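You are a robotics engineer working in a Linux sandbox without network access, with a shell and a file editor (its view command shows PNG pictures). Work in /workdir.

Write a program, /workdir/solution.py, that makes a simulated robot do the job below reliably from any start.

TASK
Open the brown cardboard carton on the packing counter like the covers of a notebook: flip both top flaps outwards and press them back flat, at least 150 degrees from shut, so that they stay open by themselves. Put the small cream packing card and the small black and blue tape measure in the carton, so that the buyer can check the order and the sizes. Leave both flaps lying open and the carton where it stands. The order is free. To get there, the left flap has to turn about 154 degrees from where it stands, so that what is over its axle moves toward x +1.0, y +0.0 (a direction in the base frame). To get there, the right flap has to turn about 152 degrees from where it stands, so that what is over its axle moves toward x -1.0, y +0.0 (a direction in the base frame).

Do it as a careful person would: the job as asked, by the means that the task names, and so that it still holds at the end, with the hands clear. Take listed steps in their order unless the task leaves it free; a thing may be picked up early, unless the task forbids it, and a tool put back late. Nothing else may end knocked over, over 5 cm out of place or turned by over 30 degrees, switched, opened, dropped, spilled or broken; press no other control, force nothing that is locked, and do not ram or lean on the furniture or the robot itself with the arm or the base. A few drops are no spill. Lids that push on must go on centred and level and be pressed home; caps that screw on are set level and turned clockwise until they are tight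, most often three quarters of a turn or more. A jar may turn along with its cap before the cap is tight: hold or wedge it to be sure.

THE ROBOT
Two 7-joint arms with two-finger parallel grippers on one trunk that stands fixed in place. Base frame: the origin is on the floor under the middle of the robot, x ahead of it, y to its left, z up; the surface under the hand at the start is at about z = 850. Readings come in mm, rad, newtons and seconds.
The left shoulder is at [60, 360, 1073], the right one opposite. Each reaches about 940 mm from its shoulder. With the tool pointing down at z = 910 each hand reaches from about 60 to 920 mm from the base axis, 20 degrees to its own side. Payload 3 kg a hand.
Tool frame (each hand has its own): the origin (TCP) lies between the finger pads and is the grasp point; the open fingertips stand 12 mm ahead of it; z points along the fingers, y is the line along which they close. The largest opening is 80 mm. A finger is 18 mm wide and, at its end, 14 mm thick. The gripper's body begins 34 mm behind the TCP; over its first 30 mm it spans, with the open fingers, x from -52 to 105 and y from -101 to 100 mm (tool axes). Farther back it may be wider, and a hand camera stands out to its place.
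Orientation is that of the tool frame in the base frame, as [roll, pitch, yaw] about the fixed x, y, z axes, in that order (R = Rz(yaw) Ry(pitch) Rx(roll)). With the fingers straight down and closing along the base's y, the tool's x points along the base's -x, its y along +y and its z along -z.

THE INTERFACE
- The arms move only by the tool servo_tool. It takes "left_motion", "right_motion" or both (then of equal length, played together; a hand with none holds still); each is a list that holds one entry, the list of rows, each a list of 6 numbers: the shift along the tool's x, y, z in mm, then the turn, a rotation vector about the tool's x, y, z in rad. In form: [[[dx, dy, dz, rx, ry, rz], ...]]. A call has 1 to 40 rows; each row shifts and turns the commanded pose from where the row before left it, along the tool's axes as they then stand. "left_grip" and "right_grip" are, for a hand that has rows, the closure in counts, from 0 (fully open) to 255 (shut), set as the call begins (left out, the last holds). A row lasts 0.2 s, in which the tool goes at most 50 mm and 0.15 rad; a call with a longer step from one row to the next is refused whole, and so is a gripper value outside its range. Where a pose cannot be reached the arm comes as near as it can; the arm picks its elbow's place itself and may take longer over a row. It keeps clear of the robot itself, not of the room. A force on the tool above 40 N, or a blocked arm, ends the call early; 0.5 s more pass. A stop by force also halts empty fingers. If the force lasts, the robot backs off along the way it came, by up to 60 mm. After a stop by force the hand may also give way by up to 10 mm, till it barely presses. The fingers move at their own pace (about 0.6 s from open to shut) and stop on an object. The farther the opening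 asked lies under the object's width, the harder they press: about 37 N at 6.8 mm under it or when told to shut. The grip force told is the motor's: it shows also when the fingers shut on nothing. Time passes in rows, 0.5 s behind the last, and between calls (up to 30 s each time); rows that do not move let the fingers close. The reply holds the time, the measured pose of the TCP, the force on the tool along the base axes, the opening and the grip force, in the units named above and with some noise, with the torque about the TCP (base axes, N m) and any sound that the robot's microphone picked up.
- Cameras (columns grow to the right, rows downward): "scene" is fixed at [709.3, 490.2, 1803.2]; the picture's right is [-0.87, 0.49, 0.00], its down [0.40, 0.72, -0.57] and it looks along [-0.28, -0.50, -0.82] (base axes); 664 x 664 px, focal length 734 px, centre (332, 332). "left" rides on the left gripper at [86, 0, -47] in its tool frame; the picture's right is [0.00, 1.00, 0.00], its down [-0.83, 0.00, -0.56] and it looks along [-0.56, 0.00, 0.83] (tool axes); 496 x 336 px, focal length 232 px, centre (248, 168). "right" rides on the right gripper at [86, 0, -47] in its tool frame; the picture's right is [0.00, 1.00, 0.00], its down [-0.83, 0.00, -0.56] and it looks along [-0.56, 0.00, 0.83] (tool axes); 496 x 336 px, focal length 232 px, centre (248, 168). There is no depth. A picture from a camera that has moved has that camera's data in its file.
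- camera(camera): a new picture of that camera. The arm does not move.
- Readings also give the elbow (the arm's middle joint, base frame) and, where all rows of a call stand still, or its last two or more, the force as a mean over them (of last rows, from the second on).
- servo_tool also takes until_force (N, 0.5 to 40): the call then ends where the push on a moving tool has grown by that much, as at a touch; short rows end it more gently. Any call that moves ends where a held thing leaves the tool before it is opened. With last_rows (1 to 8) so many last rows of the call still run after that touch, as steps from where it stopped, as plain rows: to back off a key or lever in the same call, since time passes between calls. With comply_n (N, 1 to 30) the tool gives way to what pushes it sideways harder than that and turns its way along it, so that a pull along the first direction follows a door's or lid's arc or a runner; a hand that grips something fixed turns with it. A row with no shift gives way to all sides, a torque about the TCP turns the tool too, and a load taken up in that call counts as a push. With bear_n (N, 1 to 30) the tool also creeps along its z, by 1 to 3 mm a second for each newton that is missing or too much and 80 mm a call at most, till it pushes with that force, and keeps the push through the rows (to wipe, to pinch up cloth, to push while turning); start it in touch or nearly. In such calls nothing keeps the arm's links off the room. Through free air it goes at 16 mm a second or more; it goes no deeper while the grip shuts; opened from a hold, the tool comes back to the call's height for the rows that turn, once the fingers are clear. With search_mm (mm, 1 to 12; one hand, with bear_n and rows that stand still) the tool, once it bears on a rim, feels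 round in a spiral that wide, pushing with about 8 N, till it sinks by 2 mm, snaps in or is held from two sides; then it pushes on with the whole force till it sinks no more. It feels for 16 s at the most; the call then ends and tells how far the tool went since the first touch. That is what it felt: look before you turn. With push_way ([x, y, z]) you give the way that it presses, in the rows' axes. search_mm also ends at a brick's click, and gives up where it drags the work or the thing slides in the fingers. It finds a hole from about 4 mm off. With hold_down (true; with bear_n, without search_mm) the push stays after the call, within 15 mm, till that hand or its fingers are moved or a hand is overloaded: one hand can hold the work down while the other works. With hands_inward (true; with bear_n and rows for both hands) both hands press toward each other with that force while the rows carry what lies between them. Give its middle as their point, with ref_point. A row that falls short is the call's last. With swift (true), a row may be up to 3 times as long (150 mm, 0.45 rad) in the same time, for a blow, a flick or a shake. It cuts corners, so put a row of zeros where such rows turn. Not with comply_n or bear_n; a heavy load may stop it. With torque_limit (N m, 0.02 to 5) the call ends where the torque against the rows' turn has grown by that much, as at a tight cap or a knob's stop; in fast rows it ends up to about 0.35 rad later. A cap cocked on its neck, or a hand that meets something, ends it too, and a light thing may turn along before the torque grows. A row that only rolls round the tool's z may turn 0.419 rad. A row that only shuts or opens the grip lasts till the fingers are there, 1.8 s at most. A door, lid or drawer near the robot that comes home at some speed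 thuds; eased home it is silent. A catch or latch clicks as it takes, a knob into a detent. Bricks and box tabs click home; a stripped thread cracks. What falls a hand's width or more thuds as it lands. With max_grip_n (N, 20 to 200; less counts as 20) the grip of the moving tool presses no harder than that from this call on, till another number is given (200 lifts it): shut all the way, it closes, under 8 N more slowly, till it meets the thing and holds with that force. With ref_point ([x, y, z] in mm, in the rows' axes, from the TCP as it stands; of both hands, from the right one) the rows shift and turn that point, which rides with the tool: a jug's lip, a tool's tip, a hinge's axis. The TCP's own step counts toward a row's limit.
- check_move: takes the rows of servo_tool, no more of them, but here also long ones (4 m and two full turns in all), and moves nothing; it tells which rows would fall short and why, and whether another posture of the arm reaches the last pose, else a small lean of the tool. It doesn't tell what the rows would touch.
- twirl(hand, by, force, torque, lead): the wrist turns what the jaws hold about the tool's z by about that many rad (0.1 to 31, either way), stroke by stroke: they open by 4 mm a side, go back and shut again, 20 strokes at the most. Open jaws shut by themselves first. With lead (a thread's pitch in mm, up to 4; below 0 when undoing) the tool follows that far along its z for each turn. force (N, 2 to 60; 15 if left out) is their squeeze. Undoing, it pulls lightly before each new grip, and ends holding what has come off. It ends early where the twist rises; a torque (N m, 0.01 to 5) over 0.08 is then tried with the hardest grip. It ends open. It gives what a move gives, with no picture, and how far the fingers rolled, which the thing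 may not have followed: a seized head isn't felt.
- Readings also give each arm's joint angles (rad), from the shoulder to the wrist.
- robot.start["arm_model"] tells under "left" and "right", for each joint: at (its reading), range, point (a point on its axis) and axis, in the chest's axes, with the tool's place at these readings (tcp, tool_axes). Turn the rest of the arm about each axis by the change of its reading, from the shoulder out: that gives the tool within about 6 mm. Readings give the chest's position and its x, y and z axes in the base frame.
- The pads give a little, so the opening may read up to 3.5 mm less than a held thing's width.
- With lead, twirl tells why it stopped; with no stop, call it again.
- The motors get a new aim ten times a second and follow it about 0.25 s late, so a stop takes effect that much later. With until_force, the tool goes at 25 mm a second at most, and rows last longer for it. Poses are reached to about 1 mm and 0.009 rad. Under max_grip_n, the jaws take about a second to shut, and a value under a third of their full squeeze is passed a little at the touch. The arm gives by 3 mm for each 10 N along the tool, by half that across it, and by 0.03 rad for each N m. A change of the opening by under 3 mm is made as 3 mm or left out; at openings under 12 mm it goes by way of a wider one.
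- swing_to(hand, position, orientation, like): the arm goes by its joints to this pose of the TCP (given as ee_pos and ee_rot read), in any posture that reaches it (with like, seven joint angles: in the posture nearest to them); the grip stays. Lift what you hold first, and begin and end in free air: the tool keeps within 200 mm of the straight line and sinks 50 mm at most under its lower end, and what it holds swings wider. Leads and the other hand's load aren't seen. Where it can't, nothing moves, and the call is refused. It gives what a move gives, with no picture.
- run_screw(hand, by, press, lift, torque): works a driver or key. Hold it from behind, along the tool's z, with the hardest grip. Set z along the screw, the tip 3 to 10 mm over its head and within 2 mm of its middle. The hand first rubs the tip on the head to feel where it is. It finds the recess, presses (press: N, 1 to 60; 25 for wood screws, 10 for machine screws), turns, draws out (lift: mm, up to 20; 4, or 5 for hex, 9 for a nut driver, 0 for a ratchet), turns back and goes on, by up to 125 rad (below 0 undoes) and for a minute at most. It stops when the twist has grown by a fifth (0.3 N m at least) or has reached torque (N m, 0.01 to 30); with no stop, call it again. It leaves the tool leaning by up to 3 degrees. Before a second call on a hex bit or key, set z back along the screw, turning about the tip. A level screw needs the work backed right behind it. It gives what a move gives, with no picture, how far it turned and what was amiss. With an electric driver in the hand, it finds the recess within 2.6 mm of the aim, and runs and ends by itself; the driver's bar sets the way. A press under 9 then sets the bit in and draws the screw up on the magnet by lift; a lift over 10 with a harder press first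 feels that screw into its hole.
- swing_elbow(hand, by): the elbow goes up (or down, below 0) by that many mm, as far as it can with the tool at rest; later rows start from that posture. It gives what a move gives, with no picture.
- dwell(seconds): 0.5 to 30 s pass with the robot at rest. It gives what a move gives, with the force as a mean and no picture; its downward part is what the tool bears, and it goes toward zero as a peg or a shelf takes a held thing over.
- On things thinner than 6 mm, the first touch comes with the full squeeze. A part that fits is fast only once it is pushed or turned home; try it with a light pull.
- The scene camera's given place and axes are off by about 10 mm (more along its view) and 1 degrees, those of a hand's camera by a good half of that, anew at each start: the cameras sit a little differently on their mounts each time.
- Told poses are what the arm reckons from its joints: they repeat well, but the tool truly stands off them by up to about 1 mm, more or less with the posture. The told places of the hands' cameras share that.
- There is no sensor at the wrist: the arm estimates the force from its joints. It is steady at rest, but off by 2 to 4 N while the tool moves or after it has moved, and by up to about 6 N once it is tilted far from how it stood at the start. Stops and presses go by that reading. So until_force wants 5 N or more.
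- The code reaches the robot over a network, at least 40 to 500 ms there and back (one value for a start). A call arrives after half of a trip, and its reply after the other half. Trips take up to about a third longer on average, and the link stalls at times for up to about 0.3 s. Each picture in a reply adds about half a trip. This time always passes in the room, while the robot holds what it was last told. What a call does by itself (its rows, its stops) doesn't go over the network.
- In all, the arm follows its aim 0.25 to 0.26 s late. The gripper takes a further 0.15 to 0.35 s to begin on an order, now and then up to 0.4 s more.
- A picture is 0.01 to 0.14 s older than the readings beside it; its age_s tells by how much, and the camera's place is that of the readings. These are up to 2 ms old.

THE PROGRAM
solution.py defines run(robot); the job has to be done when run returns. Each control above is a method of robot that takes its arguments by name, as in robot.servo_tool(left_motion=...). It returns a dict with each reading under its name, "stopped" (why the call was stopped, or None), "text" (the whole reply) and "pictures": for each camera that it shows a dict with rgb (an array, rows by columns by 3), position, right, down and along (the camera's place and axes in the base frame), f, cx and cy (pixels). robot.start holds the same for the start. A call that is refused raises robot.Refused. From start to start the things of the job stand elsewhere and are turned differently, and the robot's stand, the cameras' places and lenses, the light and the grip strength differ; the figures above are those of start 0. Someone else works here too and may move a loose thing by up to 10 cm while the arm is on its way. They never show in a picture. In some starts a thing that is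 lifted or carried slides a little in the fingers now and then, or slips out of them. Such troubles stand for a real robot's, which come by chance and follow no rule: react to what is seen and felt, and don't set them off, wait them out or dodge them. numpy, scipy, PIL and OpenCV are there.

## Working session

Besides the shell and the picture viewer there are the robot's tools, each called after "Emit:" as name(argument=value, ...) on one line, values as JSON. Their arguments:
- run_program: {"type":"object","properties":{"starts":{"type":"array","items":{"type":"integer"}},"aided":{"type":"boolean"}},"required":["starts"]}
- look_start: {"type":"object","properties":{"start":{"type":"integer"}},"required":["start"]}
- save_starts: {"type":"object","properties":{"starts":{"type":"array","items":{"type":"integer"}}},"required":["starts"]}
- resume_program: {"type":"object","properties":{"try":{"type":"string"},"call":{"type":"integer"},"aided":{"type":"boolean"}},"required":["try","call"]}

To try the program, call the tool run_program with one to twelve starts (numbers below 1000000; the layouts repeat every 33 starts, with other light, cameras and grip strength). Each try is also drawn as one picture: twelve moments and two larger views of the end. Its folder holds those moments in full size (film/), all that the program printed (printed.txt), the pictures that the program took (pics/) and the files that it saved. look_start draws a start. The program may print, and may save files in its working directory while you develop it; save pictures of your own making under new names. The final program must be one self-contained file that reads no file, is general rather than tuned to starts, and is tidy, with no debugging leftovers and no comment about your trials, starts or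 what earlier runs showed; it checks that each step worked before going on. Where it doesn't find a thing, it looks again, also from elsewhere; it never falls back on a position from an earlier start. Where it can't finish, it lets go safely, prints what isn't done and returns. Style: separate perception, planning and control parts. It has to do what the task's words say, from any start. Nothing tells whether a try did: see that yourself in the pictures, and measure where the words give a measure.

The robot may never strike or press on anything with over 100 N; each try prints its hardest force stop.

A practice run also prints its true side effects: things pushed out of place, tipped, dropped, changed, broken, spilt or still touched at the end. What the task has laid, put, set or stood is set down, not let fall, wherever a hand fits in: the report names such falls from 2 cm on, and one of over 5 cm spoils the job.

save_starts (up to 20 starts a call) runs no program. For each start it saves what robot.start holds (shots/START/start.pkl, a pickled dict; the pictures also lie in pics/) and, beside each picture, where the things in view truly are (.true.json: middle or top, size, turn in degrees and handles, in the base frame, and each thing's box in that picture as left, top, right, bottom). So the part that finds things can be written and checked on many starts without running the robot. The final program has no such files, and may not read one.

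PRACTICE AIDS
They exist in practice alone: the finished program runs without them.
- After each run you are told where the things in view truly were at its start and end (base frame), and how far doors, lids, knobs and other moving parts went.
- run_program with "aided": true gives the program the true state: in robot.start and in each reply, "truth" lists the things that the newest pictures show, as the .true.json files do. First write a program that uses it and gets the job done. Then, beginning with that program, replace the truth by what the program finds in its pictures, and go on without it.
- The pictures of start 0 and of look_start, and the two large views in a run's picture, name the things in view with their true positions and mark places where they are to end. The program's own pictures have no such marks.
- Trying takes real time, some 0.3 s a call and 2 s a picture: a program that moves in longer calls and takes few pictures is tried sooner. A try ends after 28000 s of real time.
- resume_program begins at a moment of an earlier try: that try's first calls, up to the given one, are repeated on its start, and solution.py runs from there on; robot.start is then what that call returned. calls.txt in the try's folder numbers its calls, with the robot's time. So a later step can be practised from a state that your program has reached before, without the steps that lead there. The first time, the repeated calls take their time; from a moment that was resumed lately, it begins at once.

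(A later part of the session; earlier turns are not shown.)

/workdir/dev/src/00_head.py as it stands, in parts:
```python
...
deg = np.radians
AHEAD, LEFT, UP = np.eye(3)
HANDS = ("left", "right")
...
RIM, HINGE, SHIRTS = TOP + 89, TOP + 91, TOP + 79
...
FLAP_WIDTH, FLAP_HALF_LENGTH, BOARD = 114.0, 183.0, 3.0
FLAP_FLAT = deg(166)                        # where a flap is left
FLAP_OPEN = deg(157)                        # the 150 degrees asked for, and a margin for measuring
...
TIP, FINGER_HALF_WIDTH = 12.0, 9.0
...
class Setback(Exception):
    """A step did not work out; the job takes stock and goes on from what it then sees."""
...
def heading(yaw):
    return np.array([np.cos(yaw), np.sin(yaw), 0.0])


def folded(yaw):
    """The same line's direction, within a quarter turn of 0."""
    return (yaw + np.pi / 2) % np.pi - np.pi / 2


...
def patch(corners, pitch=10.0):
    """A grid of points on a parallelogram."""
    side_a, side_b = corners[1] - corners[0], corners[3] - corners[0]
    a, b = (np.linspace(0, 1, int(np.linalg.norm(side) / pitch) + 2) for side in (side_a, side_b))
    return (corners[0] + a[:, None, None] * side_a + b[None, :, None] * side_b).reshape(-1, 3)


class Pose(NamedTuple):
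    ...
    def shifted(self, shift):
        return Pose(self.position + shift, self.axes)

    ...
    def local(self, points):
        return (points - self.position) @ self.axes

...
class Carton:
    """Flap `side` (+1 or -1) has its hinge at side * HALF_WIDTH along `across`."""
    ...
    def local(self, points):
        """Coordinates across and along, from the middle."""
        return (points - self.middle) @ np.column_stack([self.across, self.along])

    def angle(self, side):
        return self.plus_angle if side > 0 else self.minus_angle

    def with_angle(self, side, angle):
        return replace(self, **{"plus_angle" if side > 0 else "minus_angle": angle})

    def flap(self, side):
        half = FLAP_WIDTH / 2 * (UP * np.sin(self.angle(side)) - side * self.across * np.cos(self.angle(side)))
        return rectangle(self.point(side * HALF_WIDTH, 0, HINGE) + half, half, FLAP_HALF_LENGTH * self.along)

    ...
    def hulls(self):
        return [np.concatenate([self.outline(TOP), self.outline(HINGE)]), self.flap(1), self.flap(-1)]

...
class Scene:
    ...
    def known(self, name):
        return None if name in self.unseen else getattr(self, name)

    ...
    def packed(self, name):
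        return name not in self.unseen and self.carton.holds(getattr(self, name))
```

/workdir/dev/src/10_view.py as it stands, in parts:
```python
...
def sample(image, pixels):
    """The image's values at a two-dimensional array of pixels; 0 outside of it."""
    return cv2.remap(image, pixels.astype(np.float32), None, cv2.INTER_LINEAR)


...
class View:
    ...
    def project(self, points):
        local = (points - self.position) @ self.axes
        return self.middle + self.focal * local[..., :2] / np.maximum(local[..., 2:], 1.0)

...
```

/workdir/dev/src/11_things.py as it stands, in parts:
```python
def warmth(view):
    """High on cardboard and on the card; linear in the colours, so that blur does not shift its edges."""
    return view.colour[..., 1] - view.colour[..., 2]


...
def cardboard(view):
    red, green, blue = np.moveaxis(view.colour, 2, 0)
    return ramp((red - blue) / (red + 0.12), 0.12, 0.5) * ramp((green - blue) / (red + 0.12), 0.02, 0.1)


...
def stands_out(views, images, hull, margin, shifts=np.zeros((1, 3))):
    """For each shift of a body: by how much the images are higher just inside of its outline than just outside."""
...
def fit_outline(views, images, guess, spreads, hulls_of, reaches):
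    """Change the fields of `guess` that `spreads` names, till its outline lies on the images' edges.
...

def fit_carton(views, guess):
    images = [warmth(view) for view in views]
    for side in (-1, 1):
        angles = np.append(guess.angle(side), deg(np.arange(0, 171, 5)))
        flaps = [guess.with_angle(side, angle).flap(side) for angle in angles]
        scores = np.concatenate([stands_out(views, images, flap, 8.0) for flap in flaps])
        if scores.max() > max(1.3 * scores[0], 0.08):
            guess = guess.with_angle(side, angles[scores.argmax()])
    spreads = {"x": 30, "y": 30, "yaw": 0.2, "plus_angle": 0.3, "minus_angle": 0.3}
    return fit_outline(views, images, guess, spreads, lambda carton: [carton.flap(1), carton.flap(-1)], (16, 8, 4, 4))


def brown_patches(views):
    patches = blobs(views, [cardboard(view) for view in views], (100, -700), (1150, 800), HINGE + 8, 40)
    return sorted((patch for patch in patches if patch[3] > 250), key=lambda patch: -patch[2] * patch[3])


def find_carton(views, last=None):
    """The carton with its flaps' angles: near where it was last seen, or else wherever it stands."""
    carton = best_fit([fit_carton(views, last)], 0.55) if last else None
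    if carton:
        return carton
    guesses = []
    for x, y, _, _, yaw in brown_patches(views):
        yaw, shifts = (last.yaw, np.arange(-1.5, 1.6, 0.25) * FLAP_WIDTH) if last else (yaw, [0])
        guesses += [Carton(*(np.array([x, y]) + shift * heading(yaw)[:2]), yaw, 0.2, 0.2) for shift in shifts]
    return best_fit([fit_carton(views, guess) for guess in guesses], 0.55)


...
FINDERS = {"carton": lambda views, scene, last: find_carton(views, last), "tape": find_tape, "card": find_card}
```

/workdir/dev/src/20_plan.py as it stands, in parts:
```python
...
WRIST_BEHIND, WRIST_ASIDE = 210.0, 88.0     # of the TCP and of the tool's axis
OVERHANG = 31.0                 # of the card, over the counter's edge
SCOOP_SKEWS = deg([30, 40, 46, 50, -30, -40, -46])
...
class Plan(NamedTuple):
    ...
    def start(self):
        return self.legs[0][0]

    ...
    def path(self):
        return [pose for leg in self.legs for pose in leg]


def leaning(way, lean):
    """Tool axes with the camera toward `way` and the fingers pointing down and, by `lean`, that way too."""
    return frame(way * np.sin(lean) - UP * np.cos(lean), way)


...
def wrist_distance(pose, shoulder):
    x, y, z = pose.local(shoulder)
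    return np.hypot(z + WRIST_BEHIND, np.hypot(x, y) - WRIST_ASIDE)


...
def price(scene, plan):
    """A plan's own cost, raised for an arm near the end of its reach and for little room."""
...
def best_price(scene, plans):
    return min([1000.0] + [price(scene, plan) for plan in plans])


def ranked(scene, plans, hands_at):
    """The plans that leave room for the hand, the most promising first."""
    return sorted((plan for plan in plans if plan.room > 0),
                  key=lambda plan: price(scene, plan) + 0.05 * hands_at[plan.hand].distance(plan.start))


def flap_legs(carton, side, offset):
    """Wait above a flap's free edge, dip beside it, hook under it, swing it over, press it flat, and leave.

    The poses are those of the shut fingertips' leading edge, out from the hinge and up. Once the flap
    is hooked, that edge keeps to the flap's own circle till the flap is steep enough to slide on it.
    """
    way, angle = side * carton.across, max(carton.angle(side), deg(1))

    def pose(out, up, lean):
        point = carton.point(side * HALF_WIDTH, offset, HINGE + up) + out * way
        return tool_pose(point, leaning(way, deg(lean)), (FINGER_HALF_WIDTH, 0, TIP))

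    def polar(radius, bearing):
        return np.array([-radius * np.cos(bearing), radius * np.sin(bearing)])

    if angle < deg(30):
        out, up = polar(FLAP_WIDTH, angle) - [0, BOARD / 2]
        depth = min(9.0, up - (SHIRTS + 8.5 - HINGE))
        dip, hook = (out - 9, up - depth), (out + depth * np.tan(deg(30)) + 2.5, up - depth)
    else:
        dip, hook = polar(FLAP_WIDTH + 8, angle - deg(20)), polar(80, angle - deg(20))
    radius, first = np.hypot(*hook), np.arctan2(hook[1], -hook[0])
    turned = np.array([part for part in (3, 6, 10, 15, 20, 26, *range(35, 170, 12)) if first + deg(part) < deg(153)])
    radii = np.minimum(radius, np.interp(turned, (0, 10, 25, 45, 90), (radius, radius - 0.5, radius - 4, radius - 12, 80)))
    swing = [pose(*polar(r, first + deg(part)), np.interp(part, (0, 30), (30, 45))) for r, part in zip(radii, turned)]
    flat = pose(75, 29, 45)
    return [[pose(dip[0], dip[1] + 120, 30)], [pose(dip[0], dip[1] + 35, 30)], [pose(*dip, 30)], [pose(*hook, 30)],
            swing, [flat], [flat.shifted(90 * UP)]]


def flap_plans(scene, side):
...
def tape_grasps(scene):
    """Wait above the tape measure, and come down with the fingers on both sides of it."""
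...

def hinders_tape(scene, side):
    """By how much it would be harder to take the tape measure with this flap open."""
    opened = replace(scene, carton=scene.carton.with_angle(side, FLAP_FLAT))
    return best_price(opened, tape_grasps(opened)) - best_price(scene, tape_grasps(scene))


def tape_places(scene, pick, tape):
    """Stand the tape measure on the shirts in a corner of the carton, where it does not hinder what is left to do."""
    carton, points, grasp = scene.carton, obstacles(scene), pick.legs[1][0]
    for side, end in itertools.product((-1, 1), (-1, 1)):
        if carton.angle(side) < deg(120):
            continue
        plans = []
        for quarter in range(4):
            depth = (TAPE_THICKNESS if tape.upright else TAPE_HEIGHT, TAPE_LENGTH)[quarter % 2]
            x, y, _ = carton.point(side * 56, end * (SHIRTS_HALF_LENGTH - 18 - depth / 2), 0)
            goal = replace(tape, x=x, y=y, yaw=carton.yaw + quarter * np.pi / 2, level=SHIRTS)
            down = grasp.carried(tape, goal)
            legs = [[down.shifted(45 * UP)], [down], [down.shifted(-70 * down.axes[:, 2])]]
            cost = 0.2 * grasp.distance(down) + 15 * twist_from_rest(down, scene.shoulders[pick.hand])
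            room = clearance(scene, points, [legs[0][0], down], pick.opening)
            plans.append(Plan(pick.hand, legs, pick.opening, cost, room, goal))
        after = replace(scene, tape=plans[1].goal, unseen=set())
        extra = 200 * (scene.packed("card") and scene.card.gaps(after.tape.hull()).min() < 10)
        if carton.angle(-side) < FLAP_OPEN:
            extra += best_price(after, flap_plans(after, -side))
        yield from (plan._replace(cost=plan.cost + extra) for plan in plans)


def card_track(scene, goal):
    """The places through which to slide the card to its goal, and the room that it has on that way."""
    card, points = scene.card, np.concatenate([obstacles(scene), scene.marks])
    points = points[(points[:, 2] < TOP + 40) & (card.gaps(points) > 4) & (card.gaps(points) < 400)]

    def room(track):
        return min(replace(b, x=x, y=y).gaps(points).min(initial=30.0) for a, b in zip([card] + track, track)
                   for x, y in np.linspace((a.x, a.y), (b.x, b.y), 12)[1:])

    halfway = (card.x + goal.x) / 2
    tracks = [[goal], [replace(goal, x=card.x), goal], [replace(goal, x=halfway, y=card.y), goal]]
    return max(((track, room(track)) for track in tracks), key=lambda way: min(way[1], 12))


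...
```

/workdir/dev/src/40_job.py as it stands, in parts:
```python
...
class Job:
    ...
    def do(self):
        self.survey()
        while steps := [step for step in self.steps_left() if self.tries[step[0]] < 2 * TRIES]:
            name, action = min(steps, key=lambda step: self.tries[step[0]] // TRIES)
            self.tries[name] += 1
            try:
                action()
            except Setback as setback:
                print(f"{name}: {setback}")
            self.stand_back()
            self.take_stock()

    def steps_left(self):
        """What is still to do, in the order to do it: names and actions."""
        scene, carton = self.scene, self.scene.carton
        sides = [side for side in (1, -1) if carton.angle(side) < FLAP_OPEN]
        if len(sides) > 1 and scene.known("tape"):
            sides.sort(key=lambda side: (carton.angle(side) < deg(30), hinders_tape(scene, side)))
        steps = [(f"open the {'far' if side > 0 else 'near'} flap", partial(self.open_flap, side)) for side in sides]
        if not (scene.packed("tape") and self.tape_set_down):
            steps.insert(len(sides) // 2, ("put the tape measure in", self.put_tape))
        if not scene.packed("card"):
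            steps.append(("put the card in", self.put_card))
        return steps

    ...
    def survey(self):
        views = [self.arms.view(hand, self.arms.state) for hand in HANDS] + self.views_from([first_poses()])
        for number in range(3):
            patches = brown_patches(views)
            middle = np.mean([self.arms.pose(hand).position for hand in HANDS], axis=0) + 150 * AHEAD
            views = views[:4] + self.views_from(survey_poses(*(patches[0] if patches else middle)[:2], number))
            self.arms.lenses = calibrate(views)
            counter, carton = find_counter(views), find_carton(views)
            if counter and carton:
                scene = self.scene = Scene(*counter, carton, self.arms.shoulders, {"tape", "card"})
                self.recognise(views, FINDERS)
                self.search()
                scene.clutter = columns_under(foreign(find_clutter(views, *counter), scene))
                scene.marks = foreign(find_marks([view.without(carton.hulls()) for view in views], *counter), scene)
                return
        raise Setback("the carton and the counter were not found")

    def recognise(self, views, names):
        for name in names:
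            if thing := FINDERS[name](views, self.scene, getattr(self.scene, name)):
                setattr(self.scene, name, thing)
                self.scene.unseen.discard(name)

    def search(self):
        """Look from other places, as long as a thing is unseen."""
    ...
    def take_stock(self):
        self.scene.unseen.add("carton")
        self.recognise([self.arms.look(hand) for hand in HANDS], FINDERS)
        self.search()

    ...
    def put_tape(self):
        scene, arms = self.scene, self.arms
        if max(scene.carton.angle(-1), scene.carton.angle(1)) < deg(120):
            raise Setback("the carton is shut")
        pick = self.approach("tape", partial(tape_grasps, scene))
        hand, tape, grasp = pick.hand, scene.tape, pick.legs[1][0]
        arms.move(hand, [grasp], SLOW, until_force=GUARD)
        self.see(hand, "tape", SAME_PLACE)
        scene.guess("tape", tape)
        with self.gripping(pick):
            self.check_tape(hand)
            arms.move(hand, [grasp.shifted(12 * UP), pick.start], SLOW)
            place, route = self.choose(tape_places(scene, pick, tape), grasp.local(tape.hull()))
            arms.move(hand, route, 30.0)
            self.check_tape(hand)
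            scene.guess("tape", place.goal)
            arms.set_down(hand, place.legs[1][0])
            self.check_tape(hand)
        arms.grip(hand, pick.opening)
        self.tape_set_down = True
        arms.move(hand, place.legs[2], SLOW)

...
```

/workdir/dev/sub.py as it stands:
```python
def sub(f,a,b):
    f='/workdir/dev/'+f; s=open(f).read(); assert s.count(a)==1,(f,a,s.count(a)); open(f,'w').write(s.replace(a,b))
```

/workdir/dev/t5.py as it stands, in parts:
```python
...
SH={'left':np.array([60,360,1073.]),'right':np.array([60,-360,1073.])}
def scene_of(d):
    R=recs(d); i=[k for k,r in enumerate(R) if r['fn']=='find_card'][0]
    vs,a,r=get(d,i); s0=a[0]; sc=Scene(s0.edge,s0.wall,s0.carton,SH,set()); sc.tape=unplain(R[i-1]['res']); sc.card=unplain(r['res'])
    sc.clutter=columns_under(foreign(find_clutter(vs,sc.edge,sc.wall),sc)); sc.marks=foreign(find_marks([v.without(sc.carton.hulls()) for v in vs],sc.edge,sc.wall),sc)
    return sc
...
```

```bash
cd /workdir; grep -v '^      #' runs/021_start25/log.txt | head -42 | cut -c1-150 | uniq -c -w 30; for s in 1 15 23; do grep -B3 SETBACK runs/021_start$s/log.txt | cut -c1-140; done
```

```text
      1     [0] find_carton 12 [706.  -37.9  74.   10.8  12.7] err [-0.   0.1  0. ] true 10.8 12.9 0.5s
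      1     [1] find_carton 12 [706.  -37.9  74.   10.8  12.7] err [-0.   0.1  0. ] true 10.8 12.9 0.3s
      1     [2] find_tape 12 [810.9 322.  883.5] 137 True err [-1.1 -1.   0.5  2.2] 4.6s
      1     [3] find_card 12 [ 609.5 -420.1  850.5] -0  err [-0.5 -0.1  0.5 -0.2] 0.2s
      1 open_flap 1
      1     plan left [ 600.6  -24.7 1077.8] z [0.14, 0.48, -0.87] cost 92 room 40 open 0 7.5s
      1     [4] find_carton 1 [705.2 -38.7  74.    9.6  10.7] err [-0.8 -0.7 -0. ] true 10.8 12.9 0.1s
      1     plan left [ 633.3  -35.4 1075.3] z [0.14, 0.48, -0.87] cost 82 room 40 open 0 0.5s
      1     [5] find_carton 1 [704.8 -38.5  73.9  10.2  10.9] err [-1.2 -0.5 -0.1] true 10.8 12.9 0.1s
      1     plan left [ 632.9  -35.  1076.6] z [0.14, 0.48, -0.87] cost 82 room 40 open 0 0.4s
      1 take_stock
      1     [6] find_carton 2 [707.8 -33.8  73.5 166.3   0.2] err [ 0.8  1.2 -0.5] true 166.0 -0.0 0.1s
      1     [7] find_tape 2 [810.7 322.9 883.5] 137 True err [-1.3 -0.1  0.5  2.3] 0.3s
      1     [8] find_card 2 [ 609.7 -420.2  850.5] -0  err [-0.3 -0.2  0.5 -0.2] 0.0s
      1 put_tape
      1     plan left [810.7 322.9 971. ] z [-0.0, 0.0, -1.0] cost 22 room 40 open 54 0.8s
      1     [9] find_tape 1 [810.6 322.6 883.5] 134 True err [-1.4 -0.4  0.5 -1.3] 0.1s
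      1     plan left [810.6 322.6 971. ] z [-0.0, 0.0, -1.0] cost 23 room 40 open 54 0.4s
      1     [10] find_tape 1 [811.5 324.  883.5] 136 True err [-0.5  1.   0.5  1.1] 0.3s
      1     plan left [ 643.1   43.7 1020. ] z [0.0, 0.0, -1.0] cost 1086 room 27 open 54 0.6s
      1 take_stock
      1     [11] find_carton 2 [707.8 -33.9  73.5 166.3   0.4] err [ 0.8  1.1 -0.5] true 166.0 -0.0 0.1s
      1     [12] find_tape 2 [645.3  45.3 962.5] 163 True err [ 0.3 -0.7  1.5 -0.8] 0.1s
      1     [13] find_card 2 [ 609.6 -420.4  850.5] -0  err [-0.4 -0.4  0.5 -0.2] 0.0s
      1 open_flap -1
      1       check row 5: the arm is stretched; short by 49.0 mm and 0.244 rad; no clear posture reaches the 
      1       check row 5: joint 7 at its end (1 is at the shoulder); short by 66.0 mm and 0.593 rad; no clear
      2       check row 4: the arm is stretched; short by 11.0 mm and 0.052 rad; no clear posture reaches the 
      1       check row 5: the arm is stretched; short by 107.0 mm and 0.175 rad; another posture of the arm r
      1       check row 4: joint 7 at its end (1 is at the shoulder); short by 84.0 mm and 1.1 rad; another po
      1       check row 4: the arm is stretched; short by 18.0 mm and 0.017 rad; no clear posture reaches the 
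      1       check row 4: joint 7 at its end (1 is at the shoulder); short by 89.0 mm and 1.134 rad; no clear
      1   SETBACK there is no room for the hand, or no arm reaches
      1 take_stock
      1     [14] find_carton 2 [707.8 -33.9  73.5 166.2   0.4] err [ 0.8  1.1 -0.5] true 166.0 -0.0 0.1s
      1     [15] find_tape 2 [645.3  45.3 962.5] 163 True err [ 0.3 -0.7  1.5 -1.4] 0.1s
      1     [16] find_card 2 [ 609.6 -420.2  850.5] -0  err [-0.4 -0.2  0.5 -0.2] 0.0s
      1 open_flap -1
      1       check row 5: the arm is stretched; short by 53.0 mm and 0.262 rad; no clear posture reaches the 
      1       check row 5: joint 7 at its end (1 is at the shoulder); short by 67.0 mm and 0.593 rad; no clear
      1       check row 4: the arm is stretched; short by 11.0 mm and 0.052 rad; no clear posture reaches the 
      #72 117.2 r 4 [ 432.5 -320.7  883.6] F [1.2, -0.4, -0.9] w 80.0 q [-0.   0.1  0.1  2.4  0.   1.1  0.1] ez 1378.2 
      #73 118.5 r 3 [ 433.5 -320.4  869.6] F [0.1, 0.4, -1.4] w 80.0 q [-0.   0.1  0.1  2.4  0.   1.1  0.1] ez 1373.1 
    [18] find_card 1 None 0.1s
  SETBACK the card is not where it was
      #72 127.3 r 4 [ 380.6 -470.2  884.4] F [-2.0, -0.7, -0.7] w 80.0 q [ 0.   0.  -0.3  2.6 -0.1  1.1 -0.2] ez 1386.9 
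      #73 128.8 r 4 [ 381.9 -470.5  869.1] F [-2.2, 0.0, -0.4] w 80.0 q [ 0.   0.1 -0.3  2.6 -0.1  1.  -0.2] ez 1384.0 
    [18] find_card 1 [ 315.  -530.1  850.5] 1  err [-0.  -0.1  0.5 -0.4] 0.1s
  SETBACK the card is not where it was
    plan right [ 465.9 -476.7  939.4] z [0.71, 0.5, -0.5] cost 27 room 20 open 80 0.5s
      #96 157.8 r 18 [ 466.2 -475.8  939. ] F [0.8, -1.1, -1.4] w 80.1 q [-0.4 -0.1 -0.2  2.8  1.6  0.9 -0.6] ez 1396.9 
    [23] find_card 1 None 0.1s
  SETBACK the card is not where it was
```

```bash
cd /workdir/dev; cat > t8.py <<'E'
__name__='x'; exec(open('/workdir/dev/t5.py').read())
sc=scene_of(sys.argv[1]); c=sc.carton
def show(sc,side,tag):
    print(tag,[(p.hand[0],round(c.local(p.start.position)[1]),round(price(sc,p)),round(p.room),round(max(wrist_distance(q,SH[p.hand]) for q in p.path))) for p in sorted(flap_plans(sc,side),key=lambda p:price(sc,p))[:5] if p.room>0])
for first in (1,-1):
    show(sc,first,'first %d'%first)
    s2=replace(sc,carton=c.with_angle(first,FLAP_FLAT).with_angle(-first,0.0)); show(s2,-first,'  second')
    pick=ranked(s2,tape_grasps(s2),{h:Pose(SH[h],np.eye(3)) for h in HANDS})[0]
    for p in sorted(tape_places(s2,pick,s2.tape),key=lambda p:price(s2,p))[::2]:
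        show(replace(s2,tape=p.goal),-first,'   tape %s %d price %.0f'%(c.local(p.goal.middle),np.degrees(p.goal.yaw-c.yaw),price(s2,p)))
E
python3 t8.py 021_start25
```

```text
first 1 [('l', 70, 92, 40, 681), ('l', 105, 92, 40, 652), ('r', 0, 92, 40, 674), ('r', 35, 104, 40, 650), ('r', 70, 115, 40, 627)]
  second [('l', 35, 42, 40, 659), ('l', 70, 53, 40, 627), ('l', 0, 57, 40, 692), ('l', 105, 64, 40, 595), ('r', 105, 66, 40, 696)]
   tape [56. 84.] 89 price 1086 [('l', -70, 1037, 19, 758), ('l', -105, 1758, 40, 791), ('r', -70, 1936, 19, 801), ('r', -105, 2452, 40, 825)]
   tape [ 56. 104.] 180 price 1125 [('l', -35, 314, 22, 725), ('l', -70, 1034, 40, 758), ('r', -35, 1431, 22, 778), ('l', -105, 1758, 40, 791), ('r', -70, 1933, 40, 801)]
   tape [ 56. -84.] 89 price 1214 [('l', 70, 55, 19, 627), ('l', 105, 64, 40, 595), ('r', 105, 66, 40, 696), ('r', 70, 89, 19, 715)]
   tape [  56. -104.] 0 price 1663 [('l', 35, 42, 21, 659), ('l', 70, 53, 40, 627), ('l', 105, 64, 40, 595), ('r', 105, 66, 40, 696), ('r', 70, 86, 40, 715)]
first -1 [('l', 35, 42, 40, 659), ('l', 70, 53, 40, 627), ('l', 0, 57, 40, 692), ('l', 105, 64, 40, 595), ('r', 105, 71, 40, 699)]
  second [('l', 70, 87, 40, 678), ('l', 105, 92, 40, 649), ('r', 0, 92, 40, 674), ('r', 35, 104, 40, 650), ('r', 70, 115, 40, 627)]
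   tape [-56.  84.] 89 price 465 [('r', -70, 361, 19, 724), ('r', -105, 929, 28, 750), ('l', -70, 1985, 19, 801), ('l', -105, 2668, 28, 832)]
   tape [-56. 104.] 180 price 509 [('r', -35, 137, 21, 698), ('r', -70, 358, 40, 724), ('r', -105, 929, 28, 750), ('l', -35, 1303, 21, 769), ('l', -70, 1982, 40, 801)]
   tape [-56. -84.] 89 price 1837 [('l', 70, 89, 19, 678), ('l', 105, 92, 40, 649), ('r', 70, 118, 19, 627), ('r', 105, 124, 40, 605)]
   tape [ -56. -104.] 0 price 2274 [('l', 70, 87, 40, 678), ('l', 105, 92, 40, 649), ('r', 35, 104, 22, 650), ('r', 70, 115, 40, 627), ('l', 35, 122, 22, 708)]
```

```bash
cd /workdir/dev; cat > /tmp/e.py <<'E'
import sys; sys.path.insert(0,'/workdir/dev')
from sub import sub
f='src/11_things.py'
s=open('/workdir/dev/'+f).read()
a=s.index('def fit_carton'); b=s.index('def brown_patches')
s=s[:a]+'''def brown_share(views, face):
    """How much of what the views show of a face looks like cardboard."""
    brown, seen = 3.0, 3.0
    for view in views:
        pixels = view.project(patch(face, 30.0)[None])
        clear = sample(view.clear, pixels)
        brown, seen = brown + np.sum(clear * (sample(cardboard(view), pixels) > 0.3)), seen + clear.sum()
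    return brown / seen


def fit_carton(views, guess):
    """One view cannot tell the flaps' angles well, so it leaves them as they are."""
    images, spreads = [warmth(view) for view in views], {"x": 30, "y": 30, "yaw": 0.2}
    if len(views) > 1:
        spreads.update(plus_angle=0.3, minus_angle=0.3)
        for side in (-1, 1):
            angles = np.append(guess.angle(side), deg(np.arange(0, 171, 5)))
            flaps = [guess.with_angle(side, angle).flap(side) for angle in angles]
            scores = np.concatenate([stands_out(views, images, flap, 8.0) for flap in flaps])
            if scores.max() > max(1.3 * scores[0], 0.08):
                guess = guess.with_angle(side, angles[scores.argmax()])
    carton, support = fit_outline(views, images, guess, spreads, lambda carton: carton.hulls()[1:], (16, 8, 4, 4))
    return carton, support * min(0.6, *(brown_share(views, carton.flap(side)) for side in (-1, 1))) / 0.6


'''+s[b:]
open('/workdir/dev/'+f,'w').write(s)
sub(f,'''    if carton:
        return carton
    guesses = []
    for x, y, _, _, yaw in brown_patches(views):
        yaw, shifts = (last.yaw, np.arange(-1.5, 1.6, 0.25) * FLAP_WIDTH) if last else (yaw, [0])
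        guesses += [Carton(*(np.array([x, y]) + shift * heading(yaw)[:2]), yaw, 0.2, 0.2) for shift in shifts]
''','''    if carton or len(views) < 2:
        return carton
    guesses = []
    for x, y, _, _, yaw in brown_patches(views):
        yaws = (last.yaw, last.yaw + folded(yaw - last.yaw)) if last else (yaw,)
        shifts = np.arange(-1.5, 1.6, 0.25) * FLAP_WIDTH if last else (0,)
        guesses += [Carton(*(np.array([x, y]) + shift * heading(yaw)[:2]), yaw, 0.2, 0.2)
                    for yaw, shift in itertools.product(yaws, shifts)]
''')
f='src/20_plan.py'
sub(f,"min([1000.0] +","min([3000.0] +")
sub(f,'''        out, up = polar(FLAP_WIDTH, angle) - [0, BOARD / 2]
        depth = min(9.0, up - (SHIRTS + 8.5 - HINGE))
        dip, hook = (out - 9, up - depth), (out + depth * np.tan(deg(30)) + 2.5, up - depth)
''','''        out, underside = polar(FLAP_WIDTH, angle) - [0, BOARD / 2]
        heel = 2 * FINGER_HALF_WIDTH * np.sin(HOOK_LEAN)
        beside_flap = carton.angle(-side) < deg(30)
        up = max(underside - 8, BOARD / 2 + heel) if beside_flap else SHIRTS - HINGE + heel
        dip, hook = (out - 9, up), (out + (underside - up) * np.tan(HOOK_LEAN) + 3, up)
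''')
sub(f,"leaning(way, deg(lean))","leaning(way, lean)")
sub(f,'''    swing = [pose(*polar(r, first + deg(part)), np.interp(part, (0, 30), (30, 45))) for r, part in zip(radii, turned)]
    flat = pose(75, 29, 45)
    return [[pose(dip[0], dip[1] + 120, 30)], [pose(dip[0], dip[1] + 35, 30)], [pose(*dip, 30)], [pose(*hook, 30)],
            swing, [flat], [flat.shifted(90 * UP)]]
''','''    leans = np.interp(turned, (0, 30), (HOOK_LEAN, SWING_LEAN))
    swing = [pose(*polar(r, first + deg(part)), lean) for r, part, lean in zip(radii, turned, leans)]
    down, flat = pose(*dip, HOOK_LEAN), pose(75, 29, SWING_LEAN)
    return [[pose(dip[0], dip[1] + 125, deg(30))], [down.shifted(35 * UP)], [down], [pose(*hook, HOOK_LEAN)],
            swing, [flat], [flat.shifted(90 * UP)]]
''')
sub(f,"OVERHANG = 31.0 ","HOOK_LEAN, SWING_LEAN = deg(20), deg(45)    # of the fingers, as they hook a flap and as they swing it\nOVERHANG = 31.0 ")
s=open('/workdir/dev/'+f).read()
a=s.index('def hinders_tape'); b=s.index('def tape_places')
s=s[:a]+s[b:]
b=s.index('def card_track')
s=s[:b]+'''def tape_picks(scene):
    """The grasps, each dearer by what it then costs its hand to put the tape measure in."""
    grasps, lifted = list(tape_grasps(scene)), replace(scene, unseen=scene.unseen | {"tape"})
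    for hand in HANDS:
        own = [grasp for grasp in grasps if grasp.hand == hand]
        extra = best_price(lifted, tape_places(lifted, min(own, key=partial(price, scene)), scene.tape))
        yield from (grasp._replace(cost=grasp.cost + extra) for grasp in own)


def flaps_before_tape(scene, sides):
    """Which of these flaps to open before the tape measure is taken, and in what order.

    An open flap may cover it on the counter; in the carton it may be in the way of opening the other.
    """
    def total(order):
        state, cost = scene, 0.0
        for side in order:
            cost += best_price(state, flap_plans(state, side))
            state = replace(state, carton=state.carton.with_angle(side, FLAP_FLAT))
            cost += max(0, 180 - np.linalg.norm((patch(state.carton.flap(side)) - scene.tape.middle)[:, :2], axis=1).min())
        return cost + best_price(state, tape_picks(state))

    return min((order for count in range(len(sides) // 2, 3) for order in itertools.permutations(sides, count)), key=total)


'''+s[b:]
open('/workdir/dev/'+f,'w').write(s)
f='src/40_job.py'
sub(f,'''        sides = [side for side in (1, -1) if carton.angle(side) < FLAP_OPEN]
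        if len(sides) > 1 and scene.known("tape"):
            sides.sort(key=lambda side: (carton.angle(side) < deg(30), hinders_tape(scene, side)))
        steps = [(f"open the {'far' if side > 0 else 'near'} flap", partial(self.open_flap, side)) for side in sides]
        if not (scene.packed("tape") and self.tape_set_down):
            steps.insert(len(sides) // 2, ("put the tape measure in", self.put_tape))
''','''        tape_out = not (scene.packed("tape") and self.tape_set_down)
        sides = [side for side in (1, -1) if carton.angle(side) < FLAP_OPEN]
        first = [side for side in sides if carton.angle(side) > deg(30)]
        if sides and not first:
            first = list(flaps_before_tape(scene, sides)) if tape_out and scene.known("tape") else sides[:1]
        steps = [(f"open the {'far' if side > 0 else 'near'} flap", partial(self.open_flap, side))
                 for side in first + [side for side in sides if side not in first]]
        if tape_out:
            steps.insert(len(first), ("put the tape measure in", self.put_tape))
''')
sub(f,"partial(tape_grasps, scene)","partial(tape_picks, scene)")
sub(f,'''            self.take_stock()

    def steps_left''','''            self.take_stock()
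            if "carton" in self.scene.unseen:
                raise Setback("the carton is not in sight")

    def steps_left''')
sub(f,"self.recognise(views, FINDERS)\n                self.search()",'self.recognise(views, ("tape", "card"))\n                self.search()')
E
python3 /tmp/e.py; time python3 t7.py carton 020_start1 020_start2 021 | cut -c1-110 | head -50
```

```text
020_start1 4 1 183 [537.0, 106.0, 895.0] None False
021_start4 17 1 384 [356.0, 66.0, 895.0] None True
021_start4 21 1 400 [356.0, 66.0, 895.0] None True
021_start4 41 1 338 [364.0, 58.0, 895.0] None False
021_start4 48 1 489 [361.0, 60.0, 895.0] None True
021_start4 77 1 584 [361.0, 60.0, 895.0] None True
021_start4 81 1 587 [361.0, 60.0, 895.0] None True
132 calls 7 bad old None 15
real	0m45.076s
user	1m4.589s
sys	0m1.513s
```

```bash
cd /workdir; ls; ls dev dev/src; wc -l dev/src/*.py; cat dev/mk.sh
```

```text
dev
pics
runs
shots
solution.py
start0
dev:
a.png
b.png
debug.py
e1.py
e10.py
e11.py
e2.py
e3.py
e4.py
e5.py
e6.py
e7.py
e8.py
e9.py
k1.py
kin.py
lib.py
ls.py
m0.png
m12.png
m24.png
m36.png
mk.sh
mx.sh
old
rp.py
src
sub.py
summ.py
t1.py
t2.py
t3.py
t4.py
t5.py
t6.py
t7.py
t8.py
vis.py
x0.py
x1.py

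dev/src:
00_head.py
10_view.py
11_things.py
12_room.py
20_plan.py
30_control.py
40_job.py
  264 dev/src/00_head.py
  150 dev/src/10_view.py
  254 dev/src/11_things.py
   93 dev/src/12_room.py
  372 dev/src/20_plan.py
  109 dev/src/30_control.py
  281 dev/src/40_job.py
 1523 total
cd /workdir; cat dev/src/*.py > solution.py; [ "$1" = clean ] || cat dev/debug.py >> solution.py; python3 -c "import ast;ast.parse(open('solution.py').read())"; wc -l solution.py
```

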